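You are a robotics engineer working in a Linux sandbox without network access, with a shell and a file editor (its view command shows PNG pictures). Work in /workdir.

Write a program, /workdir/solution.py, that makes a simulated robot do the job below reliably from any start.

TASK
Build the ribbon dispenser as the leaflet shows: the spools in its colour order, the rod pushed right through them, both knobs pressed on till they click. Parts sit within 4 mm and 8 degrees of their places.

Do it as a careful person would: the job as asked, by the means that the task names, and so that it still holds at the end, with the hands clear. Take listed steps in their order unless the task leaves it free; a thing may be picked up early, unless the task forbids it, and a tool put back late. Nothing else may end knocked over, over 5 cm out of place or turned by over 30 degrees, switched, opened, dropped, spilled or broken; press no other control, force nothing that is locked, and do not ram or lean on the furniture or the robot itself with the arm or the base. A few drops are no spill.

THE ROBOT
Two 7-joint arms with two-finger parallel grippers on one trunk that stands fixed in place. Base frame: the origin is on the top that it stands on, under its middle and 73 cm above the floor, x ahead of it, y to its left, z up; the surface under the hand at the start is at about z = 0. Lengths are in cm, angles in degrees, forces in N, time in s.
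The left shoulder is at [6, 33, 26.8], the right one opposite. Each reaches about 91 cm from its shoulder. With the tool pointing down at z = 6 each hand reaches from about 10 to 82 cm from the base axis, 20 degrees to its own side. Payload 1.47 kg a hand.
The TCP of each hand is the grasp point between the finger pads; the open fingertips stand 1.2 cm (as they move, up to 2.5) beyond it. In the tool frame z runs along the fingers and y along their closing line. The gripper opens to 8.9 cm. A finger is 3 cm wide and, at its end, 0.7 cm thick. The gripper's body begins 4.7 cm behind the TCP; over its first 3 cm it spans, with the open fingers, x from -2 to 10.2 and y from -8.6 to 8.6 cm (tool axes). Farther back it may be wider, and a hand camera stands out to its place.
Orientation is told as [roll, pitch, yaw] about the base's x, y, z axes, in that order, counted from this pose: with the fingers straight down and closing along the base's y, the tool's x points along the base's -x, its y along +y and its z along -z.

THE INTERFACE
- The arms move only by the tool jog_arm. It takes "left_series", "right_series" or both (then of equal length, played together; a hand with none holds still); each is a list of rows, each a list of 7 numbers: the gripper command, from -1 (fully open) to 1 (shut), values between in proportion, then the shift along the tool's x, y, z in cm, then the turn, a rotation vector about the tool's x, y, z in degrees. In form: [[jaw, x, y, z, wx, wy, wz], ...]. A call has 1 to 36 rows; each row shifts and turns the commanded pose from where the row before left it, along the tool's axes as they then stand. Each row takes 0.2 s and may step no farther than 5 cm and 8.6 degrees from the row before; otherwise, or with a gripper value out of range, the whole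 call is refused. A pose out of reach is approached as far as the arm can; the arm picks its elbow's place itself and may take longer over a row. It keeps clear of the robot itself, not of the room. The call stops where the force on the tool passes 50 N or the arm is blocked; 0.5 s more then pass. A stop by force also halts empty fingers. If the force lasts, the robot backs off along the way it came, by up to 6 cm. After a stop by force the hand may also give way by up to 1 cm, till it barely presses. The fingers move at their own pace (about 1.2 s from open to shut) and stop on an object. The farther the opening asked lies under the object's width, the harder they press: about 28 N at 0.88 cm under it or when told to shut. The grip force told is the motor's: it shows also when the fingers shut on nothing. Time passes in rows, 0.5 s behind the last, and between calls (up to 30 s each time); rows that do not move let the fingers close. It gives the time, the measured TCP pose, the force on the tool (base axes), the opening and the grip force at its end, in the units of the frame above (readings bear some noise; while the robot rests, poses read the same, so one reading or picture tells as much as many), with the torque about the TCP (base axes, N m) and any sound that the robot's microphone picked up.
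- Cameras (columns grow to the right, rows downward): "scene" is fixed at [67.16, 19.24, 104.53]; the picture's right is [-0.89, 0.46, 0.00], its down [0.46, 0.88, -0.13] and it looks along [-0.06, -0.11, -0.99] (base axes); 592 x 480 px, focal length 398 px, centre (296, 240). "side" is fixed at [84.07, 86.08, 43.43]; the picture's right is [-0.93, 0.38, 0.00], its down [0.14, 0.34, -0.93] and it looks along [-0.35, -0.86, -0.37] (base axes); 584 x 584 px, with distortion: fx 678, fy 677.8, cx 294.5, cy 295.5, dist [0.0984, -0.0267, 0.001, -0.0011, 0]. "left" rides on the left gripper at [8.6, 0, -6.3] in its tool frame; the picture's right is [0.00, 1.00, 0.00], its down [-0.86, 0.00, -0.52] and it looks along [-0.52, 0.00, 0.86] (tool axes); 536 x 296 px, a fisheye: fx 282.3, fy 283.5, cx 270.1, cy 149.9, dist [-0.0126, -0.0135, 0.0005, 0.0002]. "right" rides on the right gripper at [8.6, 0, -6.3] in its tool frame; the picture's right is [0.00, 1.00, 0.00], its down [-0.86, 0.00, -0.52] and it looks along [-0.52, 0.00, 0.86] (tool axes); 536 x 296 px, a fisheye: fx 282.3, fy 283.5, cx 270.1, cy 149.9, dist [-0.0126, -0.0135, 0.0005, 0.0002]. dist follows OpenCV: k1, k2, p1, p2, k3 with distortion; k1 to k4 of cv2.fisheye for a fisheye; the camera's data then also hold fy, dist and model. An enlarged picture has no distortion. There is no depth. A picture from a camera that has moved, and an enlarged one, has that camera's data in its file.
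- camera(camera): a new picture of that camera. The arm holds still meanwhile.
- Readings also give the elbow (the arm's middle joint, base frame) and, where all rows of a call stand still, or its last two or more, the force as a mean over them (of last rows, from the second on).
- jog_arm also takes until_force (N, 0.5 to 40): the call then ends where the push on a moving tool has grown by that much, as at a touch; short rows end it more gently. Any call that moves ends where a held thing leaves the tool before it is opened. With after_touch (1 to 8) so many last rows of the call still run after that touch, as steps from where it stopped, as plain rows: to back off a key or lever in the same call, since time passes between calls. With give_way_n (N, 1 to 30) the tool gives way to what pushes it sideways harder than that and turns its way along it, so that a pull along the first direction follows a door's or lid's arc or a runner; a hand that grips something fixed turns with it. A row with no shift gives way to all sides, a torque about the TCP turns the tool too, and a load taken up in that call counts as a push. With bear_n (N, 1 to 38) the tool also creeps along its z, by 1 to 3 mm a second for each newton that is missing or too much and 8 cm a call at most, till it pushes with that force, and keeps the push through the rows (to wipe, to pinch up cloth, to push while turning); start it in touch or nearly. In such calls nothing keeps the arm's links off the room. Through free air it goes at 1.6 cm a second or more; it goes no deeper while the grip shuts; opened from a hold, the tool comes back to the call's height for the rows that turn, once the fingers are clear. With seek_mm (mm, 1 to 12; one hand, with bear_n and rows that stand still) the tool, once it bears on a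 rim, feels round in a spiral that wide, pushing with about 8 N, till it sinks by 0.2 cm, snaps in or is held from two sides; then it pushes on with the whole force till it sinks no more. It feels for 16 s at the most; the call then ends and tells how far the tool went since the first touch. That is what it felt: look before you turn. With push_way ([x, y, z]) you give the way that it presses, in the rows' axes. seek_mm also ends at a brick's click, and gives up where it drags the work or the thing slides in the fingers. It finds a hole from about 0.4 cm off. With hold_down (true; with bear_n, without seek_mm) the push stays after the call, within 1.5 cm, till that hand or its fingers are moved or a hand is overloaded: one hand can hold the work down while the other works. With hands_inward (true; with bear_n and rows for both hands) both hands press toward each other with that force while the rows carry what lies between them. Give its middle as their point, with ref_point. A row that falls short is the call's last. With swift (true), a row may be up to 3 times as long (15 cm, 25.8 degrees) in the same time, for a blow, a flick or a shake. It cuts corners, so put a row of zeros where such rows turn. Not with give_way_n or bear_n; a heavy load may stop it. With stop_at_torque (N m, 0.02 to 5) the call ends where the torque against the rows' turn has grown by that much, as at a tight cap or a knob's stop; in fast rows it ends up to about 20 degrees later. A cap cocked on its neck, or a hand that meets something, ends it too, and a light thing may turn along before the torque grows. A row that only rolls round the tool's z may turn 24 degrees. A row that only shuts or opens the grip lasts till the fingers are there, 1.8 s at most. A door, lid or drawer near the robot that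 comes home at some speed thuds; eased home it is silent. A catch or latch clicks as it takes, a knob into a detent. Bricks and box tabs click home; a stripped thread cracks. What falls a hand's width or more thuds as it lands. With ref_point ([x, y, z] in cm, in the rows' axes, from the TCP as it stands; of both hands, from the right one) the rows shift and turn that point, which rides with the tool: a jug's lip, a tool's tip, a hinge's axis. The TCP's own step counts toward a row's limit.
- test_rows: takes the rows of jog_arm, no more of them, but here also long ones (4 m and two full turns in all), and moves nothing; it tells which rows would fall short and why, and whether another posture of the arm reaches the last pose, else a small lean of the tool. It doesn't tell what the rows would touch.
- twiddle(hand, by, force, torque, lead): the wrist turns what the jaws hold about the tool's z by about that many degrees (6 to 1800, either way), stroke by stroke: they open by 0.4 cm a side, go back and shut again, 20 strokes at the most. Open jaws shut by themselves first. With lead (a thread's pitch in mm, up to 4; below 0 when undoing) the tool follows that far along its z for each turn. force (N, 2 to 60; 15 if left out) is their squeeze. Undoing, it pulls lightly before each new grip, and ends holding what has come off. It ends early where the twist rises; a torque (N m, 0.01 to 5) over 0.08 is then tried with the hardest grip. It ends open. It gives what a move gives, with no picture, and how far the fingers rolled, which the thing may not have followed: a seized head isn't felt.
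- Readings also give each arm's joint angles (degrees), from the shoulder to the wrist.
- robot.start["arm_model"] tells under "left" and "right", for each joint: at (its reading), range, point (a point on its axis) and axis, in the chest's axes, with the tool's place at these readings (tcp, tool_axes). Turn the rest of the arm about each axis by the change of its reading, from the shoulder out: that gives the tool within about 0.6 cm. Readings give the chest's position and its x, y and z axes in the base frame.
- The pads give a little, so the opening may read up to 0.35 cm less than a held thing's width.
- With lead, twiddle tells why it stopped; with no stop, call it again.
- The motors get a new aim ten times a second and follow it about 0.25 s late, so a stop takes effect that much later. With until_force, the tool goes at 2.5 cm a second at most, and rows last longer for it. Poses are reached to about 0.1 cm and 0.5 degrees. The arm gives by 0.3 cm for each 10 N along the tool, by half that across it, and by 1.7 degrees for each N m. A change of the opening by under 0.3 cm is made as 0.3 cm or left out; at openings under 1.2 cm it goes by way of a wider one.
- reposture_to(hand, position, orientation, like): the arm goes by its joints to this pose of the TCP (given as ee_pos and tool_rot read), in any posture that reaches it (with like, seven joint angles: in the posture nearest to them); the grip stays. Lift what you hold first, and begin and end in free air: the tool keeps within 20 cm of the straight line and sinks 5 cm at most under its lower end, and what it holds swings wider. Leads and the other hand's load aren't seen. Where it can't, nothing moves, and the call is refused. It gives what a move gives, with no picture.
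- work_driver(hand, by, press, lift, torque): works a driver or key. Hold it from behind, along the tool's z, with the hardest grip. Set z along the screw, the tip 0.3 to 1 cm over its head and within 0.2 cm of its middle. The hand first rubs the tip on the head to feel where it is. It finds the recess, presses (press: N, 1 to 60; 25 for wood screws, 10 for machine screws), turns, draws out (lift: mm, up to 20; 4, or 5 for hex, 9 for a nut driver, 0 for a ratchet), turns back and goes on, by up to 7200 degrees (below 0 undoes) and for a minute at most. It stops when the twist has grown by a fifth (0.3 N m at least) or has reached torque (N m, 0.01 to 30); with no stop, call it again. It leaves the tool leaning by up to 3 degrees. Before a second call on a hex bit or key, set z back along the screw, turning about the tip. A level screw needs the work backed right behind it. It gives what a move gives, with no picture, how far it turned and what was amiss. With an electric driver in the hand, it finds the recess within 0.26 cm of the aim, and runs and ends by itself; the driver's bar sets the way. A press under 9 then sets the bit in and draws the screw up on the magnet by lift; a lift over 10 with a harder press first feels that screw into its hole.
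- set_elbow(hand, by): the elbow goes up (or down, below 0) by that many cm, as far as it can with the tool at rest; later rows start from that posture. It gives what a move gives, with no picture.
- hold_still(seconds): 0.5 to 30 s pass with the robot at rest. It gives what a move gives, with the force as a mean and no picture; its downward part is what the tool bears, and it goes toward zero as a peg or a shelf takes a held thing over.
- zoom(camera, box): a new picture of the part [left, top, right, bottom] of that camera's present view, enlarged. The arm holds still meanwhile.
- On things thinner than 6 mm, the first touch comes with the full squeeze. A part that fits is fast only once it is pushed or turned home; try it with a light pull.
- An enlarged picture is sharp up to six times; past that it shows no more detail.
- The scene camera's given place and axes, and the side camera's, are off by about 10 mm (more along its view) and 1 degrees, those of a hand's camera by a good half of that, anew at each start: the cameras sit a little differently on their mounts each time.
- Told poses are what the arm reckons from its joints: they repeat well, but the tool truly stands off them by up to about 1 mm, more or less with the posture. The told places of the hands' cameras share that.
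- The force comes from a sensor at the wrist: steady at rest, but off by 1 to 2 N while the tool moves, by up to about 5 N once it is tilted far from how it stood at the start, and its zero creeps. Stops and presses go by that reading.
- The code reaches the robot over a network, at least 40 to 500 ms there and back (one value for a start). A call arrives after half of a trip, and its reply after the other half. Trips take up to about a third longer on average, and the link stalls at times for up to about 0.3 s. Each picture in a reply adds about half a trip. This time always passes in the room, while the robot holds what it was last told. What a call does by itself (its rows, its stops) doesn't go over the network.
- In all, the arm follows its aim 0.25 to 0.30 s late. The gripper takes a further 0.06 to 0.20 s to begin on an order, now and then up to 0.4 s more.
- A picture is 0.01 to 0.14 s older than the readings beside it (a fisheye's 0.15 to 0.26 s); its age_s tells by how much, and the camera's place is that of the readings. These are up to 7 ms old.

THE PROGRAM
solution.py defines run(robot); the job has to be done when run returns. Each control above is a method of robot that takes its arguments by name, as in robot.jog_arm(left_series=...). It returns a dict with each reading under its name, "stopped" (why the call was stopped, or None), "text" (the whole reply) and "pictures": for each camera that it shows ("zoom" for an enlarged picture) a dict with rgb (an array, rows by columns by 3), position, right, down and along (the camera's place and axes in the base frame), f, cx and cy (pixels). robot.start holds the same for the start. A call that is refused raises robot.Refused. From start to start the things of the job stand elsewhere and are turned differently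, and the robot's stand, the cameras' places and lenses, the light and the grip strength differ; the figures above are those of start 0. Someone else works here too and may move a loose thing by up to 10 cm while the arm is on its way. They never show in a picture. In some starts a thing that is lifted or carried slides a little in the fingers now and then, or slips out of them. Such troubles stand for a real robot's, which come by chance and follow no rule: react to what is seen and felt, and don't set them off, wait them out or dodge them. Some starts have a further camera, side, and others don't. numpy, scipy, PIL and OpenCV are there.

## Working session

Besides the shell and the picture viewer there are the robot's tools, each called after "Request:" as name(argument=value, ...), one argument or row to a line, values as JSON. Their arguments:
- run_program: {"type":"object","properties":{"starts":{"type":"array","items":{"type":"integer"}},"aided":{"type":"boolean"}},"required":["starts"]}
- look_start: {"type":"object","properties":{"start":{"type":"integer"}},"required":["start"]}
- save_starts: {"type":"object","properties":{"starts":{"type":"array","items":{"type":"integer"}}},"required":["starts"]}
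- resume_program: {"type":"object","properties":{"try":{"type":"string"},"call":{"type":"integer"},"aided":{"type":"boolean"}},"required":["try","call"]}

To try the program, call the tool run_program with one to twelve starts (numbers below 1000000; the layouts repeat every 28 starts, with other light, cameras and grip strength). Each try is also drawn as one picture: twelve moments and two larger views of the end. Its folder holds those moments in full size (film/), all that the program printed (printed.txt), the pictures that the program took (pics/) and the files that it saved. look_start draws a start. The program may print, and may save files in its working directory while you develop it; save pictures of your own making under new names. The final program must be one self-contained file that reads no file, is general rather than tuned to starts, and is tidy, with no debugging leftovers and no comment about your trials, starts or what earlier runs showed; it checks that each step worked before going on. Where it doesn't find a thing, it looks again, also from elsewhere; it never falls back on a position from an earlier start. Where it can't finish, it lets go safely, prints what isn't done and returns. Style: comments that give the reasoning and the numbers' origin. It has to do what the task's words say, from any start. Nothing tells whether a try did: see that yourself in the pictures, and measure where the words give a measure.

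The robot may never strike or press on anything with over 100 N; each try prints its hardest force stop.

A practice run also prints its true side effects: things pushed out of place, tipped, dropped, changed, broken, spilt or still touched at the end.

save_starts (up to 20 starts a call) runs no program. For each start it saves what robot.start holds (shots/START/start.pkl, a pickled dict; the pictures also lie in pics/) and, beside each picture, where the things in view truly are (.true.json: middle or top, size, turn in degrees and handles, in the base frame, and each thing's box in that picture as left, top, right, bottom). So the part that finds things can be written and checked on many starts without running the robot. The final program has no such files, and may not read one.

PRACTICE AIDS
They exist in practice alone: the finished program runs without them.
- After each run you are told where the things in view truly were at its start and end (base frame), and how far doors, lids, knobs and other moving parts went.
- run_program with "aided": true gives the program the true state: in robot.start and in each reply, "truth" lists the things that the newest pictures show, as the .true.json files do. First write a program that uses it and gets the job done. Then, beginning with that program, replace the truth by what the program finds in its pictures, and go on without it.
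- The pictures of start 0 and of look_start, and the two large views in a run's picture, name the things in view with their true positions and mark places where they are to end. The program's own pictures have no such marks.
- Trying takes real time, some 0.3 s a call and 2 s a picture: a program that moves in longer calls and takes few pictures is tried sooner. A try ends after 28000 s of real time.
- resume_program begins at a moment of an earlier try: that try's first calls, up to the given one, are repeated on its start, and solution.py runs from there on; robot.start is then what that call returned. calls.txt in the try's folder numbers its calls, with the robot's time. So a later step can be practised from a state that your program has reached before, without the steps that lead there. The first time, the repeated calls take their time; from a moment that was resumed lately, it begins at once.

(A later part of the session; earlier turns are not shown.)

```bash
cd /workdir && cat src/d_vision.py
```

```text
# --------------------------------------------------------------------------------------------------
# Vision: shapes are matched to the edges in pictures
# --------------------------------------------------------------------------------------------------

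# Brightness and two hue axes, from logarithms of R, G and B: so shade and exposure change only the first.
OPPONENT = np.array([[1, 1, 1], [3, -3, 0], [1.5, 1.5, -3]], np.float32) / 3

# Brightness and hue (red - green, yellow - blue) of the ribbons against the grey mat, as means over many kinds of light.
RIBBONS = {"red": (-0.1, 1.06, 0.29), "orange": (0.1, 0.52, 0.79), "yellow": (0.2, 0.12, 1.11),
           "green": (-0.1, -0.56, 0.09), "teal": (0.0, -0.96, -0.54), "blue": (0.0, -0.35, -0.81),
           "purple": (0.0, 0.38, -0.52), "pink": (0.5, 0.41, -0.06), "white": (0.7, -0.03, -0.06),
           "black": (-0.5, -0.02, -0.1)}
# Hues, and how far light and gloss may carry them.
PAINTS = {**{name: (colour[1:], 0.45) for name, colour in RIBBONS.items()},
          "walnut": ((0.22, 0.22), 0.24), "beech": ((0.26, 0.5), 0.37), "red": ((0.95, 0.3), 0.55)}


def name_ribbons(colours, names):
    """Pairs colours and names so that they agree best overall, as {index: name}; shade makes brightness count less."""
    misfit = np.linalg.norm((np.reshape(colours, (-1, 1, 3)) - [RIBBONS[name] for name in names]) * (0.3, 1, 1), axis=2)
    return {i: names[j] for i, j in zip(*linear_sum_assignment(misfit ** 2)) if misfit[i, j] < 0.5}


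def told_camera(picture):
    axes = np.stack([picture["right"], picture["down"], picture["along"]], axis=1)
    return pose(picture["position"], Rotation.from_matrix(axes).as_matrix())


def lens_pixels(picture, local):
    """Where points in the camera's axes fall in its picture, through its lens."""
    lens = np.array([[picture["f"], 0, picture["cx"]], [0, picture.get("fy", picture["f"]), picture["cy"]], [0, 0, 1]])
    project = cv2.fisheye.projectPoints if picture.get("model") == "fisheye" else cv2.projectPoints
    distortion = np.array(picture.get("dist", np.zeros(5)), float)
    return project(np.array(local, float).reshape(-1, 1, 3), np.zeros(3), np.zeros(3), lens, distortion)[0][:, 0]


def sample(image, pixels):
    """The image's values at a 2-D array of pixels; zero outside."""
    pixels = pixels.astype(np.float32)
    return np.concatenate([cv2.remap(image, pixels[row:row + 30000], None, cv2.INTER_LINEAR)
                           for row in range(0, len(pixels), 30000)])  # remap takes under 32767 rows


class View:
    """A picture freed of distortion, with its camera's pose and the fingers that stand in it."""

    def __init__(self, picture, camera, tool=None, fingers=(), grey=(0, 0)):
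        self.camera, self.tool, self.fingers, self.grey = camera, tool, list(fingers), grey
        self.focal, self.centre = picture["f"], np.array([picture["cx"], picture["cy"]]) - 0.5
        image = np.log(picture["rgb"].astype(np.float32) + 12) @ OPPONENT.T  # 12 keeps the grain of dark parts down
        self.valid = np.ones(image.shape[:2], np.float32)
        if picture.get("model"):
            rows, columns = (int(1.35 * size) for size in image.shape[:2])  # room for the unbent corners
            self.centre = np.array([columns, rows]) / 2
            rays = grid(np.arange(columns) - self.centre[0], np.arange(rows) - self.centre[1], [self.focal])
            source = lens_pixels(picture, rays).reshape(columns, rows, 2).transpose(1, 0, 2) - 0.5
            image, self.valid = sample(image, source), sample(self.valid, source)
        self.valid = cv2.erode(self.valid, np.ones((9, 9)), borderType=cv2.BORDER_CONSTANT, borderValue=0)
        self.image = cv2.GaussianBlur(image, (0, 0), 0.8)
        self.heeded, self._fields = self.valid, {}

    @property
    def eye(self):
        return self.camera[:3, 3]

    def project(self, points):
        local = (points - self.eye) @ self.camera[:3, :3]
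        return self.centre + self.focal * local[..., :2] / np.maximum(local[..., 2:], 0.1)

    def scale(self, points):
        """Pixels to the cm at these points."""
        return self.focal / max(np.median((np.atleast_2d(points) - self.eye) @ self.camera[:3, 2]), 3)

    def shows(self, points, screens=()):
        seen = sample(self.valid, self.project(points)[None])[0] > 0.99
        for screen in [*screens, *self.fingers]:
            if seen.any():
                seen[seen] = ~screen.hides(points[seen], self.eye)
        return seen

    def edges(self, thing, screens=None):
        """Edge points that face the eye, and their normals in the picture; with screens, only those in sight."""
        points, tangents = thing.shape.edges(apply(inverse(thing.frame), self.eye))
        points, tangents = apply(thing.frame, points), tangents @ thing.frame[:3, :3].T
        seen = ~thing.hides(points, self.eye) if screens is None else self.shows(points, [thing, *screens])
        points, tangents = points[seen], tangents[seen]
        return points, unit(self.project(points + 0.01 * tangents) - self.project(points))[:, ::-1] * (1, -1)

    def discount(self, things):
        """From now on, the edges that these known things account for speak for nothing else."""
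        self.heeded, self._fields = self.valid.copy(), {}
        for thing in things:
            for point, normal in zip(*self.edges(thing, things)):
                pixel, scale = self.project(point), self.scale(point)
                ends = np.round([pixel + side * scale * normal[::-1] * (1, -1) for side in (-0.4, 0.4)]).astype(int)
                cv2.line(self.heeded, *ends.tolist(), 0, int(0.35 * scale + 1))

    def field(self, blur):
        """Each pixel's edge direction as a doubled angle, near length 1 on any clear edge, smeared by blur pixels."""
        blur = round(2 ** (round(2 * np.log2(max(blur, 0.5))) / 2), 2)
        if blur not in self._fields:
            smooth = max(0.3, 0.4 * blur)
            image = cv2.GaussianBlur(self.image, (0, 0), smooth)
            dx, dy = (cv2.Sobel(image, cv2.CV_32F, *order, scale=1 / 8) for order in ((1, 0), (0, 1)))
            xx, yy, xy = (dx * dx).sum(2), (dy * dy).sum(2), (dx * dy).sum(2)
            faint = 0.04 / np.hypot(1.6, smooth)  # the slope of a step of a tenth in brightness
            field = np.dstack([xx - yy, 2 * xy]) * (self.heeded / (xx + yy + np.float32(faint ** 2)))[..., None]
            self._fields[blur] = cv2.GaussianBlur(field, (0, 0), 0.7 * blur)
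        return self._fields[blur]

    def agreement(self, pixels, normals, blur):
        """For each row of pixels: 1 where all lie on edges with these normals, about 0 on a blank or in clutter."""
        doubled = np.c_[normals[:, 0] ** 2 - normals[:, 1] ** 2, 2 * normals[:, 0] * normals[:, 1]]
        return sample(self.field(blur), pixels).reshape(len(pixels), -1) @ doubled.ravel() / len(normals)

    def nearest_edges(self, pixels, normals, reach):
        """The edge nearest to each pixel along its normal, to a fraction of a pixel, and its weight."""
        steps = spread(np.ceil(reach) + 1.5, 0.5)
        line = pixels[:, None] + steps[:, None] * normals[:, None]
        sideways = normals[:, None, ::-1] * (1, -1)
        profile = np.mean([sample(self.image, line + offset * sideways) for offset in (-2, -0.7, 0.7, 2)], axis=0)
        slope, steps = np.linalg.norm(profile[:, 2:] - profile[:, :-2], axis=2), steps[2:-2]
        before, here, after = slope[:, :-2], slope[:, 1:-1], slope[:, 2:]
        peak = (here >= before) & (here > after) & (here > 0.015) & (sample(self.valid, line[:, 2:-2]) > 0.99)
        best = np.argmax(peak * np.minimum(here, 0.1) * np.exp(-2 * (steps / reach) ** 2), axis=1)
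        before, here, after, peak = (values[np.arange(len(best)), best] for values in (before, here, after, peak))
        offset = peak * (steps[best] + 0.25 * (before - after) / np.minimum(before - 2 * here + after, -1e-9))
        return pixels + offset[:, None] * normals, peak * np.minimum(here / 0.07, 1)

    def colour(self, points, screens=()):
        """The median brightness and hue at those of the points that are in sight."""
        points = points[self.shows(points, screens)]
        if not len(points):
            return None
        return np.median(sample(self.image, self.project(points)[None])[0], axis=0) - (0, *self.grey)

    def painted(self, pixels, paint):
        """For each row of pixels, the share that has the paint's hue."""
        hue, slack = PAINTS[paint]
        return (np.linalg.norm(sample(self.image, pixels)[..., 1:] - self.grey - hue, axis=2) < slack).mean(1)


def scan(shape, frames, offsets, views, blur, screens=None, paint=None, peaks=1):
    """Tries each pose at each offset; gives each pose's best as (score, pose), the best first. blur is in cm.

    With a paint, only places that have it in the first view count. Without screens, nothing counts as out of sight.
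    """
    found, first = [], views[0]
    for frame in frames:
        thing, tried = Thing(shape, frame), offsets
        if paint:
            spots = apply(frame, shape.painted)
            spots = spots[~thing.hides(spots, first.eye) if screens is None else first.shows(spots, [thing, *screens])]
            if len(spots) > 2:
                tried = offsets[first.painted(first.project(some_of(spots, 9) + offsets[:, None]), paint) > 0.55]
        if not len(tried):
            continue
        scores = np.zeros(len(tried))
        for view in views:
            points, normals = (some_of(values, 40 + len(values) // 6) for values in view.edges(thing, screens))
            if len(points) >= 20:
                pixels = view.project(points + tried[:, None])
                scores += view.agreement(pixels, normals, blur * view.scale(points)) / len(views)
        for _ in range(peaks):
            best = tried[scores.argmax()]
            found.append((scores.max(), shift(*best) @ frame))
            scores[np.linalg.norm(tried - best, axis=1) < 6 * blur] = -1
    return sorted((entry for entry in found if entry[0] > 0), key=lambda entry: -entry[0])


class Fit(Thing):
    """A shape drawn on to the edges in some views, from a guess up to reach cm off.

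    slack tells how far the guess may be off along and about the axes of pivot (the guess's own if none): it holds
    what the pictures don't tell. quality is the share of the edges in sight that the pictures bear out.
    """

    def __init__(self, shape, guess, views, slack, screens=(), reach=0.25, pivot=None):
        super().__init__(shape, guess)
        self.quality, self.count, self.matches = 0.0, 0, []
        pivot = guess if pivot is None else pivot
        step, stiffness = np.zeros(6), np.diag(1 / np.square(slack))
        for distance in np.r_[np.geomspace(reach, 0.05, 6), 0.05]:
            self.matches = [match for view in views if (match := self._match(view, screens, distance))]
            if not self.matches:
                return
            here = pivot @ nudge(step)
            slopes, misses, weights, reaches = (np.concatenate(column) for column in zip(
                *[self._linearise(match, here) for match in self.matches]))
            change = np.zeros(6)
            for share in (0.6, 0.4, 0.3, 0.3):  # of the reach: farther misses are other edges, and fade out
                trust = weights / (1 + ((misses + slopes @ change) / (share * reaches)) ** 2) ** 2 / reaches ** 2
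                change = -np.linalg.solve(slopes.T @ (slopes * trust[:, None]) + stiffness,
                                          slopes.T @ (trust * misses) + stiffness @ step)
            step = difference(pivot, here @ nudge(change))
            self.frame = pivot @ nudge(step) @ inverse(pivot) @ guess
        self._grade(views, screens)

    def _match(self, view, screens, distance):
        points, normals = view.edges(self, screens)
        if len(points) < 12:
            return None
        reach = max(2.0, distance * view.scale(points))
        pixels, weights = view.nearest_edges(view.project(points), normals, reach)
        return view, apply(inverse(self.frame), points), pixels, normals, weights, reach

    def _linearise(self, match, pivot):
        view, local, pixels, normals, weights, reach = match
        points = apply(self.frame, local)
        misses = [((view.project(apply(pivot @ nudge(step) @ inverse(pivot), points)) - pixels) * normals).sum(1)
                  for step in np.vstack([np.zeros(6), 1e-4 * np.eye(6)])]
        return (np.array(misses[1:]) - misses[0]).T / 1e-4, misses[0], weights, np.full(len(weights), reach)

    def _grade(self, views, screens):
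        total, self.count = 0.0, 0
        for view in views:
            points, normals = view.edges(self, screens)
            if len(points):
                total += len(points) * view.agreement(view.project(points)[None], normals, 0.02 * view.scale(points))[0]
                self.count += len(points)
        self.quality = total / max(self.count, 40)  # a few points alone prove nothing


def best_fit(shape, frames, offsets, views, slack, screens=(), blur=0.12, tries=3, pivot=None, paint=None):
    """Scans round the poses and fits the most likely ones; of quality 0 where there is none."""
    likely = scan(shape, frames, offsets, views, blur, screens, paint, peaks=max(tries // len(frames), 1))
    fits = [Fit(shape, frame, views, slack, screens, 2 * blur, pivot) for _, frame in likely[:tries]]
    return max(fits, key=lambda fit: fit.quality, default=Fit(shape, frames[0], [], slack))


def find_base(view):
    """The base in a fixed camera's view: a reddish oblong on the grey mat whose edges fit. None if it isn't seen."""
    xs, ys, height = np.arange(10, 100), np.arange(-70, 71), MAT_HEIGHT + BASE_HEIGHT
    redness = sample(view.image[..., 1], view.project(grid(xs, ys, [height])).reshape(len(xs), len(ys), 2))
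    redness = np.minimum(redness, 0.4)  # so that a bright red spool counts for no more than the wood
    patch, likely = grid(spread(19, 1), spread(19, 1), [0]), []
    for yaw in range(0, 180, 5):
        x, y, _ = np.abs(apply(turn(Z, -yaw), patch)).T
        inside, around = (x < 4.5) & (y < 14), (x < 9) & (y < 18) & ((x > 6) | (y > 15.5))
        kernel = (inside / inside.sum() - around / around.sum()).reshape(39, 39).astype(np.float32)
        likely.append(cv2.filter2D(redness, -1, kernel))
    likely, fits = np.array(likely), []
    for _ in range(5):
        yaw, row, column = np.unravel_index(likely.argmax(), likely.shape)
        likely[:, max(row - 5, 0):row + 6, max(column - 5, 0):column + 6] = 0
        middle = shift(xs[row], ys[column], height) @ turn(Z, 5 * yaw)
        view.grey = mat_hue(view, middle @ shift(-1.4))
        frames = [middle @ turn(Z, side + spin) @ shift(-1.4) for side in (0, 180) for spin in spread(6, 2)]
        offsets = grid(spread(2.4, 0.3), spread(6, 0.3), [0]) @ middle[:3, :3].T
        fits.append(best_fit(BASE, frames, offsets, [view], (1, 1, 1, 0.1, 0.1, 3), blur=0.25, paint=BASE.paint))
    return max((fit for fit in fits if fit.quality > 0.25), key=lambda fit: fit.quality, default=None)


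def mat_hue(view, base):
    """The hue that the mat round the base has in this view: the light's and the camera's colour cast."""
    colour = view.colour(apply(base, grid((-5.5, 8, 9, 10), range(-10, 11), [-BASE_HEIGHT])), [Thing(BASE, base)])
    return view.grey if colour is None else colour[1:] + view.grey


def find_leaflet(view):
    """The leaflet's board, standing or fallen on its back: first by its dark drawings on paper, then by its edges."""
    brightness = cv2.GaussianBlur(view.image[..., 0], (0, 0), 0.6 * view.scale(np.array([30, 0, 10])))
    spots = np.vstack([LEAFLET_INK, LEAFLET_PAPER])
    pattern = np.r_[-np.ones(len(LEAFLET_INK)), np.ones(len(LEAFLET_PAPER))]
    places, likely = grid(np.arange(10, 75, 1.5), np.arange(-65, 66, 1.5), [0]), []
    for lie, yaw in itertools.product((shift(z=13.2) @ turn(Y, -30), shift(z=11) @ turn(Y, -134)), range(-90, 91, 5)):
        frame = turn(Z, yaw) @ lie
        pixels = view.project(apply(frame, spots) + places[:, None])
        values, seen = sample(brightness, pixels), sample(view.valid, pixels) > 0.99
        values = seen * (values - (seen * values).sum(1, keepdims=True) / (seen.sum(1, keepdims=True) + 1e-9))
        scores = values @ pattern / np.sqrt((values ** 2).sum(1) + 0.5)
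        likely.append((scores.max(), shift(*places[scores.argmax()]) @ frame))
    fits = []
    for _, frame in sorted(likely, key=lambda entry: -entry[0])[:4]:
        frames = [pose(frame[:3, 3]) @ turn(Z, spin) @ pose(axes=frame[:3, :3]) for spin in spread(4, 2)]
        fits.append(best_fit(LEAFLET, frames, grid(spread(2, 0.4), spread(2, 0.4), spread(1.5, 1.5)), [view],
                             (1, 1, 0.3, 0.7, 0.7, 3), blur=0.35, pivot=pose(frame[:3, 3]), tries=2))
    return max((fit for fit in fits if fit.quality > 0.35), key=lambda fit: fit.quality, default=None)


def mosaic(whole, zooms, factor):
    """A camera's picture, larger by the factor, with the enlarged ones set into it."""
    def lens(picture):
        return np.array([[picture["f"], 0, picture["cx"] - 0.5], [0, picture["f"], picture["cy"] - 0.5], [0, 0, 1]])

    large = {name: factor * whole[name] for name in ("f", "cx", "cy")}
    large["rgb"] = cv2.resize(whole["rgb"], None, fx=factor, fy=factor)
    for zoom in zooms:
        cv2.warpAffine(zoom["rgb"], (lens(large) @ np.linalg.inv(lens(zoom)))[:2], large["rgb"].shape[1::-1],
                       large["rgb"], borderMode=cv2.BORDER_TRANSPARENT)
    return large
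```

```bash
cd /workdir && cat src/e_hand.py src/f_plan.py
```

```text
# --------------------------------------------------------------------------------------------------
# One arm with its gripper and its camera
# --------------------------------------------------------------------------------------------------

FULL_OPENING = 8.9
TOOL_AT_ZERO = np.diag([-1.0, 1.0, -1.0])             # the tool's axes where its angles read zero
FINGERS_DOWN = pose(axes=np.diag([1.0, -1.0, -1.0]))  # the camera on the +x side, the fingers closing along y


class Mishap(Exception):
    """A step didn't go as planned; it may be tried again."""


class Lost(Exception):
    """The job can't be finished."""


def fingertip(opening):
    """How far the fingertips stand beyond the TCP: they swing on 5.5 cm links, from 1.2 cm (open) to 2.5."""
    return np.sqrt(5.5 ** 2 - (opening / 2 - 0.9) ** 2) - 3.0


@functools.cache
def gripper_shape(opening):
    shape, half, tip = Shape(), opening / 2, fingertip(opening)
    for side in (-1, 1):
        shape.solid((-1.5, side * half, tip - 4.0), (1.5, side * (half + 0.7), tip))            # finger
        shape.solid((-0.9, side * half, tip - 4.0), (0.9, side * (half + 1.25), tip - 0.9))     # its backing
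        shape.solid((-1.5, side * half, tip - 6.0), (1.5, side * (half + 3.0), tip - 3.6))      # knuckle
        shape.solid((-1.5, side * 2.0, -9.5), (1.5, side * (6.4 + half / 2), tip - 5.9))        # links
    shape.solid((-2.0, -5.2, -7.7), (2.0, 5.2, -4.7))                                           # palm
    shape.solid((-3.8, -5.2, -16.0), (3.8, 5.2, -7.7))                                          # body
    shape.solid((-6.0, -2.0, -12.5), (-3.8, 2.0, -8.0))                                         # box on its back
    shape.solid((7.0, -1.4, -9.0), (10.6, 1.4, -5.2))                                           # camera
    return shape


@functools.cache
def finger_screen(opening):
    """The fingers as they hide things from the hand's camera, a little larger than they are."""
    shape, half, tip = Shape(), opening / 2, fingertip(opening)
    for side in (-1, 1):
        shape.solid((-1.7, side * half, -5), (1.7, side * (half + 1.0), tip + 0.2))
        shape.solid((-1.3, side * half, -5), (1.3, side * (half + 1.5), tip - 0.7))
    return shape


class Hand:
    def __init__(self, robot, side):
        self.robot, self.side = robot, side
        self.opening, self.grey, self.clicks, self.bumps = FULL_OPENING, (0, 0), 0, 0
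        self.load = None  # what it holds, posed in the tool's axes
        self.base = None  # the base's pose as this arm reckons it: the two differ by a mm or so
        self.read(robot.start)
        self.aim = self.tool
        self.lens = robot.camera(camera=side)["pictures"][side]
        self.mount = self.told_mount = inverse(self.tool) @ told_camera(self.lens)

        self.model = model = {name: np.array(robot.start["arm_model"][side][name])
                              for name in ("at", "point", "axis", "tcp", "tool_axes")}
        self.chest = pose(robot.start["chest position"], np.transpose(robot.start["chest axes"]))
        shoulder, elbow, wrist = model["point"][[1, 3, 5]]
        self.shoulder = apply(self.chest, shoulder)
        self.upper_arm, self.forearm = np.linalg.norm(elbow - shoulder), np.linalg.norm(wrist - elbow)
        self.elbow_offset = np.linalg.norm(np.cross(elbow - shoulder, model["axis"][2]))
        self.hand_length = abs((model["tcp"] - wrist) @ model["axis"][6])
        self.wrist_offset = np.linalg.norm(np.cross(model["tcp"] - wrist, model["axis"][6]))
        self.roll_sense = -np.sign((model["tcp"] - wrist) @ model["axis"][6])

    def read(self, reply):
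        reading = {name[len(self.side) + 1:]: value for name, value in reply.items() if name.startswith(self.side)}
        axes = Rotation.from_euler("xyz", reading["tool_rot"], degrees=True).as_matrix() @ TOOL_AT_ZERO
        self.tool = pose(reading["ee_pos"], axes)
        self.width, self.force = reading["width"], np.array(reading["contact_force"])
        self.joints, self.elbow = np.array(reading["joint angles"]), np.array(reading["elbow"])
        self.clicks += bool(re.search(r"heard:.*(snap|click)", reply["text"]))

    @property
    def holding(self):
        """Told to go 1 cm under a part's width, empty fingers get there."""
        return self.width > self.opening + 0.4

    # ---- The arm's geometry

    def bearing(self, tool):
        return heading(tool[:3, 3] - self.shoulder)

    def lean_and_roll(self, tool):
        """The tool's lean off the vertical as a rotation vector, and its roll from the middle of the wrist's range."""
        lean = unit(np.cross(-Z, tool[:3, 2])) * angle_between(-Z, tool[:3, 2])
        return lean, (heading((turn(-lean) @ tool)[:3, 0]) - self.bearing(tool) + 180) % 360 - 180

    def posture(self, tool, swivel=0):
        """The arm's spine from the shoulder to the gripper, with the elbow swung that far out of its highest place.

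        None where the elbow would be folded up or stretched straight.
        """
        down = tool[:3, 2]
        top = tool[:3, 3] - self.hand_length * down
        along = top - self.shoulder
        for _ in range(3):  # the wrist stands off the tool's axis on the side that the forearm comes from
            wrist = top - self.wrist_offset * unit(along - (along @ down) * down)
            span, line = np.linalg.norm(wrist - self.shoulder), unit(wrist - self.shoulder)
            part = (span ** 2 + self.upper_arm ** 2 - self.forearm ** 2) / (2 * span)
            bend = (np.cos(np.radians(swivel)) * unit(Z - line[2] * line)
                    + np.sin(np.radians(swivel)) * unit(line[0] * Y - line[1] * X))
            elbow = self.shoulder + part * line + np.sqrt(max(self.upper_arm ** 2 - part ** 2, 0)) * bend
            along = wrist - elbow
        if not 17 < span < self.upper_arm + self.forearm - 1.0:
            return None
        upper = unit(elbow - self.shoulder)
        crank = elbow + self.elbow_offset * unit((line @ upper) * upper - line)  # the upper arm's axis ends here
        return np.array([self.shoulder, crank, elbow, wrist, top, tool[:3, 3] - 16 * down])

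    def swivel(self):
        """How far the elbow now stands out of its highest place."""
        spines = {swivel: self.posture(self.tool, swivel) for swivel in range(-90, 91, 5)}
        return min(spines, key=lambda swivel: abs(swivel) if spines[swivel] is None
                   else np.linalg.norm(spines[swivel][2] - self.elbow))

    def lean_back(self, spine):
        """How far the upper arm stands out behind the shoulder, where a wall may be."""
        return (self.shoulder - spine[1]) @ unit((spine[3] - self.shoulder) * (1, 1, 0))

    def keeps_off_wall(self, tool, limit=11):
        spine = self.posture(tool)
        return spine is not None and self.lean_back(spine) < limit

    def reaches(self, tool):
        """Whether it gets there with the wrist neither straight nor flipped, and 20 degrees off its last stop."""
        if not self.keeps_off_wall(tool):
            return False
        elbow, wrist, top = self.posture(tool)[2:5]
        return (angle_between(wrist - elbow, tool[:3, 2]) > 32 and angle_between(top - wrist, tool[:3, 0]) < 155
                and unit(top - wrist) @ (unit(wrist - self.shoulder) + Z) > -0.3)

    def raised(self, tool, height):
        """The pose lifted to that height at least, and drawn in or out where it lies too far or too near."""
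        tool, out = shift(z=max(height - tool[2, 3], 0)) @ tool, unit((tool[:3, 3] - self.shoulder) * (1, 1, 0))
        return next(filter(self.keeps_off_wall, (pose(step * out) @ tool for step in sorted(spread(20, 1), key=abs))), tool)

    def reckon(self, joints):
        """The elbow's place and the tool's pose at these joint angles."""
        frames = [self.chest]
        for point, axis, angle in zip(self.model["point"], self.model["axis"], joints - self.model["at"]):
            frames.append(frames[-1] @ pose(point) @ turn(unit(axis), angle) @ pose(-point))
        return apply(frames[3], self.model["point"][3]), frames[-1] @ pose(self.model["tcp"], self.model["tool_axes"].T)

    def between(self, start, end, step):
        """Poses from start to end, rolling the way round that stays within the wrist's range."""
        (lean0, roll0), (lean1, roll1) = self.lean_and_roll(start), self.lean_and_roll(end)
        near_stop = np.sign(self.roll_sense * self.joints[6])  # at half a turn, only the joint tells which side
        roll0, roll1 = (roll + 360 * near_stop if roll * near_stop < -165 and abs(self.joints[6]) > 120 else roll
                        for roll in (roll0, roll1))
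        first = np.r_[start[:3, 3], lean0, roll0 + self.bearing(start)]
        change = np.r_[end[:3, 3], lean1, roll1 + self.bearing(end)] - first
        turning = np.linalg.norm(change[3:6]) + abs(change[6])
        count = int(np.ceil(max(np.linalg.norm(change[:3]) / step, turning / min(8, 6 * step), 1)))
        states = first + np.arange(1, count + 1)[:, None] / count * change
        return [pose(state[:3]) @ turn(state[3:6]) @ turn(Z, state[6]) @ FINGERS_DOWN for state in states]

    # ---- Moving

    def jog(self, steps, **options):
        jaw = float(np.clip(1 - 2 * self.opening / FULL_OPENING, -1, 1))
        rows = [[jaw, *map(float, step)] for step in steps]
        for first in range(0, len(rows), 36):
            reply = self.robot.jog_arm(**{self.side + "_series": rows[first:first + 36]}, **options)
            self.read(reply)
            if reply["stopped"]:
                break
        # Rows count from the commanded pose, round which the tool scatters by 0.4 mm. So that pose is reckoned
        # from the rows and only drawn towards the reading, unless a stop has set it anew.
        self.aim = functools.reduce(np.matmul, map(nudge, steps), self.aim)
        distance, angle = apart(self.aim, self.tool)
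        share = 1 if reply["stopped"] or distance > 0.25 or angle > 1 else 0.35
        self.aim = self.aim @ nudge(share * difference(self.aim, self.tool))
        return reply

    def path(self, targets, step):
        poses = [self.aim]
        for target in targets:
            poses += self.between(poses[-1], target, step)
        return poses

    def steps_to(self, targets, step):
        poses = self.path(targets, step)
        return [difference(a, b) for a, b in zip(poses, poses[1:])]

    def move(self, *targets, step=3.0):
        """Through free air, step cm to a row."""
        reply = self.jog(self.steps_to(targets, step))
        if not reply["stopped"] and apart(self.tool, targets[-1])[0] > 0.25:  # it began bent by a push
            reply = self.jog(self.steps_to(targets[-1:], step))
        distance, angle = apart(self.tool, targets[-1])
        self.bumps += bool(reply["stopped"] and not self.load)
        if reply["stopped"] or distance > 1 or angle > 3:
            trouble = Lost if self.bumps > 2 else Mishap  # something unseen stands in the way
            raise trouble(f"the {self.side} arm fell short: {reply['stopped'] or 'out of reach'}")

    def settle(self, target, lever):
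        """Goes by the readings till points as far as lever from the TCP are within 0.8 mm sideways.

        The joints stick in small steps and then jump, so each new try takes a run-up.
        """
        self.move(target, step=1.0)
        for _ in range(4):
            if np.hypot(np.linalg.norm((self.tool - target)[:2, 3]), lever * np.radians(apart(self.tool, target)[1])) < 0.08:
                break
            self.move(shift(0.06, 0.06, 0.6) @ target @ turn(Z, 1.5), target, step=0.3)

    def feel(self, *targets, force, step=0.3):
        """Towards the targets; True if the push grew by force on the way. Short steps keep the overshoot small."""
        stopped = self.jog(self.steps_to(targets, step), until_force=force)["stopped"]
        if stopped and "force" not in stopped:
            raise Mishap(f"the {self.side} arm fell short: {stopped}")
        return bool(stopped)

    def press(self, force, floor):
        """From a light touch: pushes down up to the force, the TCP's height floor or a click, and eases off.

        The arm gives mostly in its shoulder, by 0.4 mm a newton. Aimed straight down it would therefore also
        shove outward and drag the loose mat; so it aims round the shoulder and yields to what pushes sideways.
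        """
        rest, clicks, aim = self.force, self.clicks, self.tool[:3, 3]
        out = self.tool[:3, 3] - self.shoulder
        way = np.r_[out[:2] * out[2] / (out[:2] @ out[:2]), -1]
        for _ in range(14):
            push = self.force - rest
            if push[2] > force - 1 or self.tool[2, 3] < floor or self.clicks > clicks:
                break
            step = way * np.clip(0.04 * (force - push[2]), 0.08, 0.12 + force / 250) + np.r_[0.015 * push[:2], 0]
            aim = aim + step
            if self.jog([np.r_[step @ self.tool[:3, :3], 0, 0, 0]])["stopped"]:
                return
            log('   press', self.tool[:3, 3], self.force)
        self.jog([np.r_[(self.tool[:3, 3] - aim) @ self.tool[:3, :3] / 2, 0, 0, 0]] * 2)
        log('   eased', self.tool[:3, 3], self.force)
        self.aim = self.tool

    def reposture(self, miss):
        """With the tool at rest, to the posture near by that brings miss(joints, elbow) nearest to zero."""
        def misses(joints):
            elbow, tool = self.reckon(joints)
            return np.r_[difference(self.tool, tool), miss(joints, elbow)]

        angles = Rotation.from_matrix(self.tool[:3, :3] @ TOOL_AT_ZERO).as_euler("xyz", degrees=True)
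        before = self.joints
        self.read(self.robot.reposture_to(hand=self.side, position=self.tool[:3, 3].tolist(), orientation=angles.tolist(),
                                          like=least_squares(misses, self.joints).x.tolist()))
        self.aim = self.tool
        log('  repostured', self.side, before, self.joints, self.elbow)

    def swing_elbow(self, swivel):
        """In short stages, since the joints' straight way leads the tool astray."""
        now = self.swivel()
        if abs(swivel - now) > 5 and self.posture(self.tool) is not None:
            stages = np.linspace(now, swivel, int(abs(swivel - now) / 21) + 2)[1:]
            for spine in [self.posture(self.tool, stage) for stage in stages]:
                if spine is not None:
                    self.reposture(lambda joints, elbow: 0.2 * (elbow - spine[2]))

    def untwist(self):
        """Takes the roll out of the upper arm, in stages as well; not where that would lean it back."""
        spine = self.posture(self.tool)
        if abs(self.joints[2]) > 20 and spine is not None and self.lean_back(spine) < 7:
            for roll in np.linspace(self.joints[2], 0, int(abs(self.joints[2]) / 28) + 2)[1:]:
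                self.reposture(lambda joints, elbow: 0.05 * (joints[2] - roll))

    def set_opening(self, opening):
        self.opening = opening
        self.jog(np.zeros((3, 6)))

    # ---- Looking

    def look(self, points=None):
        """The camera's whole view, or an enlarged one round the points."""
        self.read(self.robot.hold_still(seconds=0.5))  # a picture is up to 0.26 s older than its readings
        if points is None:
            picture = self.robot.camera(camera=self.side)["pictures"][self.side]
        else:
            local = apply(inverse(self.tool @ self.mount), points)
            local[:, 2] = np.maximum(local[:, 2], 0.1)
            box = square_round(lens_pixels(self.lens, local), self.lens)
            picture = self.robot.zoom(camera=self.side, box=box)["pictures"]["zoom"]
        # The camera's axes are told more finely than the tool's angles.
        self.tool = pose(self.tool[:3, 3], (told_camera(picture) @ inverse(self.told_mount))[:3, :3])
        fingers = Thing(finger_screen(round(self.width, 1)), self.tool)
        return View(picture, self.tool @ self.mount, self.tool, [fingers], self.grey)


def square_round(pixels, picture):
    """A square box within the picture round those pixels that it holds, for six times enlargement at most."""
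    size = np.array(picture["rgb"].shape[1::-1])
    pixels = np.clip(pixels, 0, size)
    half = np.clip(np.ptp(pixels, axis=0).max() / 2 + 4, size.max() / 12, size.min() / 2)
    middle = np.clip((pixels.min(0) + pixels.max(0)) / 2, half, size - half)
    return [int(value) for value in (*(middle - half), *(middle + half))]
# --------------------------------------------------------------------------------------------------
# The kinds of part: how each may lie, and how it can be held
# --------------------------------------------------------------------------------------------------

@dataclasses.dataclass(eq=False)
class Grasp:
    tool: np.ndarray  # in the part's axes
    width: float
    cost: float


@dataclasses.dataclass(eq=False)
class Kind:
    shape: Shape
    flips: list        # half turns that leave the part as it was
    spin_axis: object  # the axis about which it is round, if any
    rests: list        # how it may lie on a flat top
    leanings: list     # how it may lie against something
    grasps: list
    hover: float       # how far over its place it hangs for the last look: just clear of what it goes in or on
    caught: float      # from this height down, its place holds it from all sides


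def across(point, width, lean, beside, below, cost=0.0):
    """From above, closing along the part's x and leaning towards +y; with the camera to the -y and the +y side.

    The corners of the 3 cm pads reach by beside to the -y side of the point, and by below under it.
    """
    tip = np.add(point, (0, 1.5 * np.cos(np.radians(lean)) - beside, 1.5 * np.sin(np.radians(lean)) - below))
    tool = pose(tip) @ turn(X, -lean) @ shift(z=fingertip(width))
    return [Grasp(tool @ turn(Z, side) @ FINGERS_DOWN, width, cost) for side in (-90, 90)]


def grasps(point, width, *ways):
    return [grasp for way in ways for grasp in across(point, width, *way)]


def lengthwise(point, length, depth):
    """For a part that lies on its -y side: from straight above, closing along its z."""
    return [Grasp(pose(point) @ turn(Y, 90) @ grasp.tool, length, 3) for grasp in across(0 * Z, length, 90, depth, 1.5)]


def half_turns(*axes):
    return [np.eye(4)] + [turn(axis, 180) for axis in axes]


def all_round(height, tilts, step, sweep=360, spins=(0,)):
    return [turn(Z, yaw) @ shift(z=height) @ turn(X, tilt) @ turn(Y, spin)
            for tilt in tilts for spin in spins for yaw in np.arange(0, sweep, step)]


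# Spools stand 0.56 cm apart, too near for a finger, so they go in by their rims. The pads end short of the
# neighbour, 1.46 cm aside, and of the base, 1.5 cm below. Leaning grasps reach farther. Those that end within the
# part's own thickness take it off a flat top after a fall: to stand it up or, from straight above, to lay it elsewhere.
SPOOLS = Kind(
    SPOOL, half_turns(Z), Y, all_round(0.9, [90], 360) + all_round(2.5, [0], 10, 180), all_round(2.2, range(15, 90, 15), 15),
    grasps((0, 0, 0), 5.0, (0, 1.1, 0.85), (15, 1.15, 1.2), (30, 1.2, 1.25), (42, 1.2, 1.25, 1), (42, 2.0, 1.0),
           (55, 2.0, 1.0), (32, 0.7, 1.25, 2), (42, 0.7, 1.25, 4), (90, 0.65, 1.5)), hover=1.6, caught=0.6)
# Plates stand as near to the spools, so they too are held by their edges.
PLATES = Kind(
    PLATE, half_turns(Z), None, all_round(0.3, [90], 10) + all_round(3.5, [0], 10, 180),
    all_round(1.5, (45, 70), 15, spins=range(0, 360, 30)),
    grasps((0, 0, 0), 5.6, (0, 0.9, 1.1), (20, 1.2, 1.25), (35, 1.6, 1.25), (32, 0.12, 1.3, 2), (42, 0.12, 1.3, 4),
           (90, 0.12, 1.5)) + lengthwise((0, 0, 0.15), 6.3, 0.12), hover=2.0, caught=0.9)
# The pads stay 0.4 cm behind the handle's face, so that it can go right up to the plate.
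RODS = Kind(
    ROD, half_turns(), Y, all_round(0.9, [1.1], 1.5), all_round(2, (-10, -5, 5, 10), 1.5),
    grasps((0, 1.9, 0), 1.8, (0, 1.5, 1.15), (0, 1.5, 0.65, 1)), hover=1.0, caught=0.4)
# The bar is held off its middle, so that the camera looks down on one of its holes.
BARS = Kind(
    BAR, half_turns(X, Y, Z), None, all_round(0.5, [0], 2, 180) + all_round(0.8, [0], 2, 180, [90]),
    all_round(1.5, (6, 12), 2, spins=(0, 90)), grasps((0, 3.5, 0), 1.6, (0, 1.5, 0.3))[1:], hover=2.4, caught=1.2)
KNOBS = Kind(
    KNOB, half_turns(), Z, [pose()] + all_round(0.9, [90], 15) + all_round(1.7, [180], 360), all_round(1, (40, 140), 30),
    grasps((0, 0, 0.7), 1.8, (0, 1.5, 0.45), (32, 0.7, 1.05, 2), (42, 0.7, 1.2, 4), (90, 0.65, 1.5))[1:]
    + lengthwise((0, 0, 0.85), 1.7, 0.65), hover=1.4, caught=0.52)


class Part(Thing):
    """Its frame is None while it is held or lost.

    In the base's axes are its seat, its home, where it first lay, and the side from which its seat is best seen.
    """

    def __init__(self, kind, name, seat, open_side, paint=None):
        super().__init__(kind.shape, None)
        self.kind, self.name, self.seat, self.open_side, self.home = kind, name, seat, open_side, None
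        self.paint, self.done = paint or kind.shape.paint, False

    def alike(self, frame):
        """The poses that leave the part looking the same as in this one."""
        frames, axis = [frame @ flip for flip in self.kind.flips], self.kind.spin_axis
        if axis is None:
            return frames
        if axis is Y:  # count the spins from the one that has z on top
            frames = [frame @ turn(Y, np.degrees(np.arctan2(frame[2, 0], frame[2, 2]))) for frame in frames]
        return [frame @ turn(axis, spin) for frame in frames for spin in range(0, 360, 5 if axis is Y else 15)]

    def nearest_alike(self, frame, other):
        """Of the poses alike to frame, the one that is turned least from the other."""
        frames, axis = [frame @ flip for flip in self.kind.flips], self.kind.spin_axis
        if axis is not None:
            frames = [pose(frame[:3, 3]) @ swing(other[:3, :3] @ axis, frame[:3, :3] @ axis) @ pose(axes=other[:3, :3])
                      for frame in frames]
        return min(frames, key=lambda frame: apart(frame, other)[1])

    def off(self, frame, goal):
        """How far any of its painted points lies beside its place at the goal, and how far over it."""
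        offsets = apply(frame, self.shape.painted) - apply(self.nearest_alike(goal, frame), self.shape.painted)
        return np.linalg.norm(offsets[:, :2], axis=1).max(), offsets[:, 2].max()


def parts_in_order(colours):
    """The leaflet's steps: the spools one after the other, the end plates, the rod, the guide bar, the knobs."""
    ends = ((-1, "first"), (1, "second"))
    return [*[Part(SPOOLS, f"{colour} spool", shift(0, (place - 4.5) * POCKET_PITCH, AXLE_Z), Y, colour)
              for place, colour in enumerate(colours)],
            *[Part(PLATES, f"{name} end plate", shift(0, end * SLOT_Y, AXLE_Z), end * Y) for end, name in ends],
            Part(RODS, "rod", shift(0, SLOT_Y + 0.3, AXLE_Z), -Y),
            Part(BARS, "guide bar", shift(PIN_X, 0, COLLAR + 0.5), X),
            *[Part(KNOBS, f"{name} knob", shift(PIN_X, end * PIN_Y, COLLAR + 1), X) for end, name in ends]]
```

```bash
cd /workdir && cat src/g_bench.py
```

```text
# --------------------------------------------------------------------------------------------------
# The bench: what stands where, and how the hands get about among it
# --------------------------------------------------------------------------------------------------

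PARK_HEIGHT = 38     # the fingertips then clear the leaflet's top edge, 26 cm up, by a hand's width
LINK_RADIUS = 5.3    # of the arm's links and joints
SWIVELS = spread(45, 15)  # of the elbow, out of its highest place


class Bench:
    def __init__(self, robot):
        self.robot = robot
        self.hands = [Hand(robot, side) for side in ("left", "right")]
        self.away = set()  # the parked hands
        self.base, self.ground, self.leaflet, self.holders, self.parts = Thing(BASE, None), [], [], [], []

    def things(self, *but):
        return [thing for thing in [self.base, *self.leaflet, *self.holders, *self.parts]
                if thing.frame is not None and thing not in but]

    def move_base(self, change):
        """The base has turned out to lie elsewhere; so then does the mat, with all that is on it."""
        for thing in self.ground + self.things(*self.leaflet):
            thing.frame = change @ thing.frame
        for hand in self.hands:
            hand.base = change @ hand.base

    def nearest_hand(self, point):
        return min(self.hands, key=lambda hand: np.linalg.norm(point - hand.shoulder))

    def yaws(self, *turns):
        """Headings that are counted from the base's."""
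        return heading(self.base.frame[:3, 0]) + np.array(turns)

    # ---- Room to move

    def room(self, tool, opening, *but):
        """How near the gripper comes to anything."""
        skin = apply(tool, gripper_shape(round(opening, 1)).skin)
        return min((thing.distance(skin) for thing in self.ground + self.things(*but)), default=2)

    def elbow_room(self, hand, tool, swivel):
        """How near the arm comes to the leaflet, the one tall thing on the bench; 2 cm are ample."""
        spine = hand.posture(tool, swivel)
        if spine is None:
            return -LINK_RADIUS
        spine = np.linspace(spine[:-1], spine[1:], 20).reshape(-1, 3)
        return min((thing.distance(spine, LINK_RADIUS + 2) - LINK_RADIUS for thing in self.leaflet), default=2)

    def arm_fits(self, hand, tool):
        return any(self.elbow_room(hand, tool, swivel) > 0.6 for swivel in sorted(SWIVELS, key=abs))

    def passes(self, hand, tool):
        if hand.load:  # with room for it to slide down in the fingers
            skin = apply(tool @ hand.load.frame, hand.load.shape.skin) - Z
            if min(thing.distance(skin) for thing in self.ground + self.things()) < 0.7:
                return False
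        return (hand.keeps_off_wall(tool, 13) and self.room(tool, max(hand.width, hand.opening)) > 1.0
                and self.arm_fits(hand, tool))

    def route(self, hand, target):
        """Up, across and down again, no higher than it takes to clear everything; None if no height does."""
        for height in np.arange(min(hand.tool[2, 3], target[2, 3]), PARK_HEIGHT + 5):
            start, end = (hand.raised(tool, height) for tool in (hand.tool, target))
            way = hand.between(start, end, 1.5)
            stops = [start, hand.raised(way[len(way) // 2], 0), end]
            if all(self.passes(hand, tool) for leg in zip(stops, stops[1:]) for tool in hand.between(*leg, 1.5)):
                return stops
        return None

    def follow(self, hand, targets):
        """Moves through the targets in stretches, between which the elbow is put in order.

        Left to itself it wanders, in the end to the wall behind. So it is kept straight up or, where the upper
        arm may graze the leaflet, steered step by step.
        """
        poses, done = hand.path(targets, 3.5), 0
        rooms = np.array([[self.elbow_room(hand, tool, swivel) for swivel in SWIVELS] for tool in poses])
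        tight = (rooms.min(1) < 1) & (rooms.max(1) > -LINK_RADIUS)
        for index, steer in enumerate([*tight[1:], False]):
            if index > done and (steer or index in (done + 9, len(poses) - 1)):
                hand.move(*poses[done + 1:index + 1], step=2.0 if hand.load else 3.6)
                done = index
            if steer:
                self.steer_elbow(hand, rooms[index], rooms[index + 1:][tight[index + 1:]].min(0))
            elif index == done and not tight[index] and self.passes(hand, hand.tool):
                hand.untwist()

    def steer_elbow(self, hand, here, ahead):
        """To the swivel with the most room, both ahead and on the elbow's way to it; of equal ones a near, small one."""
        now = hand.swivel()
        on_the_way = [here[(SWIVELS - now) * (SWIVELS - swivel) <= 0].min() for swivel in SWIVELS]
        hand.swing_elbow(SWIVELS[np.argmax(np.minimum(ahead, on_the_way) - (abs(SWIVELS - now) + 2 * abs(SWIVELS)) / 600)])

    def travel(self, hand, target, alone=True, descend=True):
        """Brings the hand to the target or over it; the other hand makes way first."""
        for other in self.hands:
            if alone and other is not hand:
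                self.park(other)
        ends = self.route(hand, target)
        if ends is None:
            raise Mishap(f"no free way for the {hand.side} hand")
        self.away.discard(hand)
        self.follow(hand, ends + [target] * descend)

    def park(self, hand):
        """Out to its own side, clear of the other arm and of the scene camera's view, with the upper arm upright."""
        if hand not in self.away:
            spot = hand.shoulder[:2] + (42, 17 * np.sign(hand.shoulder[1]))
            target = shift(*spot, PARK_HEIGHT) @ FINGERS_DOWN
            ends = self.route(hand, target) if self.leaflet else None
            self.follow(hand, ends or [shift(z=PARK_HEIGHT - hand.tool[2, 3]) @ hand.tool, target])
            self.away.add(hand)

    def go_and_see(self, hand, point, yaws, pitches, distance, alone=True):
        """Takes the first of these stands that has room, with the point in the middle of the picture. False if none."""
        for pitch, yaw in itertools.product(pitches, yaws):
            tool = turn(Z, yaw) @ turn(Y, pitch) @ FINGERS_DOWN
            tool = pose(point - apply(tool @ hand.mount, distance * Z), tool[:3, :3])
            hand.opening = FULL_OPENING
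            if hand.reaches(tool) and self.arm_fits(hand, tool) and self.room(tool, FULL_OPENING) > 1.5:
                if self.route(hand, tool):
                    self.travel(hand, tool, alone)
                    return True
        return False

    # ---- The hands' cameras

    def calibrate(self, hand):
        """Finds how the camera sits on its mount, and the base's exact pose, from views of the base all round."""
        fits, base = [], self.base.frame
        for y, roll, pitch, distance in ((6, 0, -10, 27), (8, 0, 0, 19), (8, -80, 0, 19), (-6, -40, -20, 19),
                                         (-6, 70, 0, 19), (8, 60, 20, 19), (10, 110, 0, 21), (10, -30, -20, 21)):
            spot = apply(base, (1.5, y, 0))
            if len(fits) == 6 or not self.go_and_see(hand, spot, [heading(spot - hand.shoulder) + roll], [pitch], distance):
                continue
            view = hand.look(apply(base, grid((-4, 7), (y - 7, y + 7), [0])) if fits else None)
            view.grey = hand.grey = mat_hue(view, base)
            # The scene camera is up to 4 cm off; two views of a hand's camera disagree by up to 2 cm.
            spins, reach, step = ([0], 2.2, 0.2) if fits else (spread(3, 1.5), 4.5, 0.3)
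            offsets = grid(spread(reach, step), spread(reach, step), spread(reach / 1.5, 2.5 * step))
            fit = best_fit(BASE, [base @ turn(Z, spin) for spin in spins], offsets, [view], (1, 1, 1, 1, 1, 2),
                           self.leaflet, blur=0.2)
            log(' view', fit.quality, difference(pose(), fit.frame))
            if fit.quality > 0.45:
                fits.append(fit)
                base = pose(fit.point) @ turn(Z, heading(fit.frame[:3, 0]))
        if len(fits) < 4:
            raise Mishap(f"the {hand.side} camera doesn't see the base")
        height = self.touch(hand, apply(base, (4.0, 3.0, 0)))  # pictures tell it to 3 mm only

        def misses(values):
            hand.base, residuals = shift(*values[6:8], height) @ turn(Z, values[8]), [values[:6]]
            for view, local, pixels, normals, weights, _ in (fit.matches[0] for fit in fits):
                view.camera = view.tool @ hand.told_mount @ nudge(values[:6])
                residuals.append(weights * ((view.project(apply(hand.base, local)) - pixels) * normals).sum(1))
            return np.concatenate(residuals)

        values = np.r_[np.zeros(6), base[:2, 3], heading(base[:3, 0])]
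        for _ in range(3):  # with the views in agreement, edges that lie close together are told apart anew
            values = least_squares(misses, values, loss="soft_l1", f_scale=1.0).x
            misses(values)
            fits = [Fit(BASE, hand.base, [fit.matches[0][0]], (0.003, 0.003, 0.003, 0.01, 0.01, 0.01),
                        self.leaflet, reach=0.06) for fit in fits]
        hand.mount = hand.told_mount @ nudge(values[:6])
        for thing in [self.base, *self.ground]:
            thing.frame = hand.base
        log('calib', hand.side, values.round(3).tolist(), height, [round(float(f.quality), 2) for f in fits])

    def touch(self, hand, spot):
        """The height of the surface near the spot, as the fingertips feel it."""
        hand.opening = 1.8
        tool = pose(spot + fingertip(hand.opening) * Z) @ turn(Z, heading(spot - hand.shoulder)) @ FINGERS_DOWN
        self.travel(hand, shift(z=2) @ tool)
        if not hand.feel(shift(z=-2) @ tool, force=4, step=0.15):
            raise Mishap(f"the {hand.side} hand doesn't feel the base")
        height = hand.tool[2, 3] - fingertip(hand.width)
        hand.move(shift(z=4) @ tool)
        return height
```

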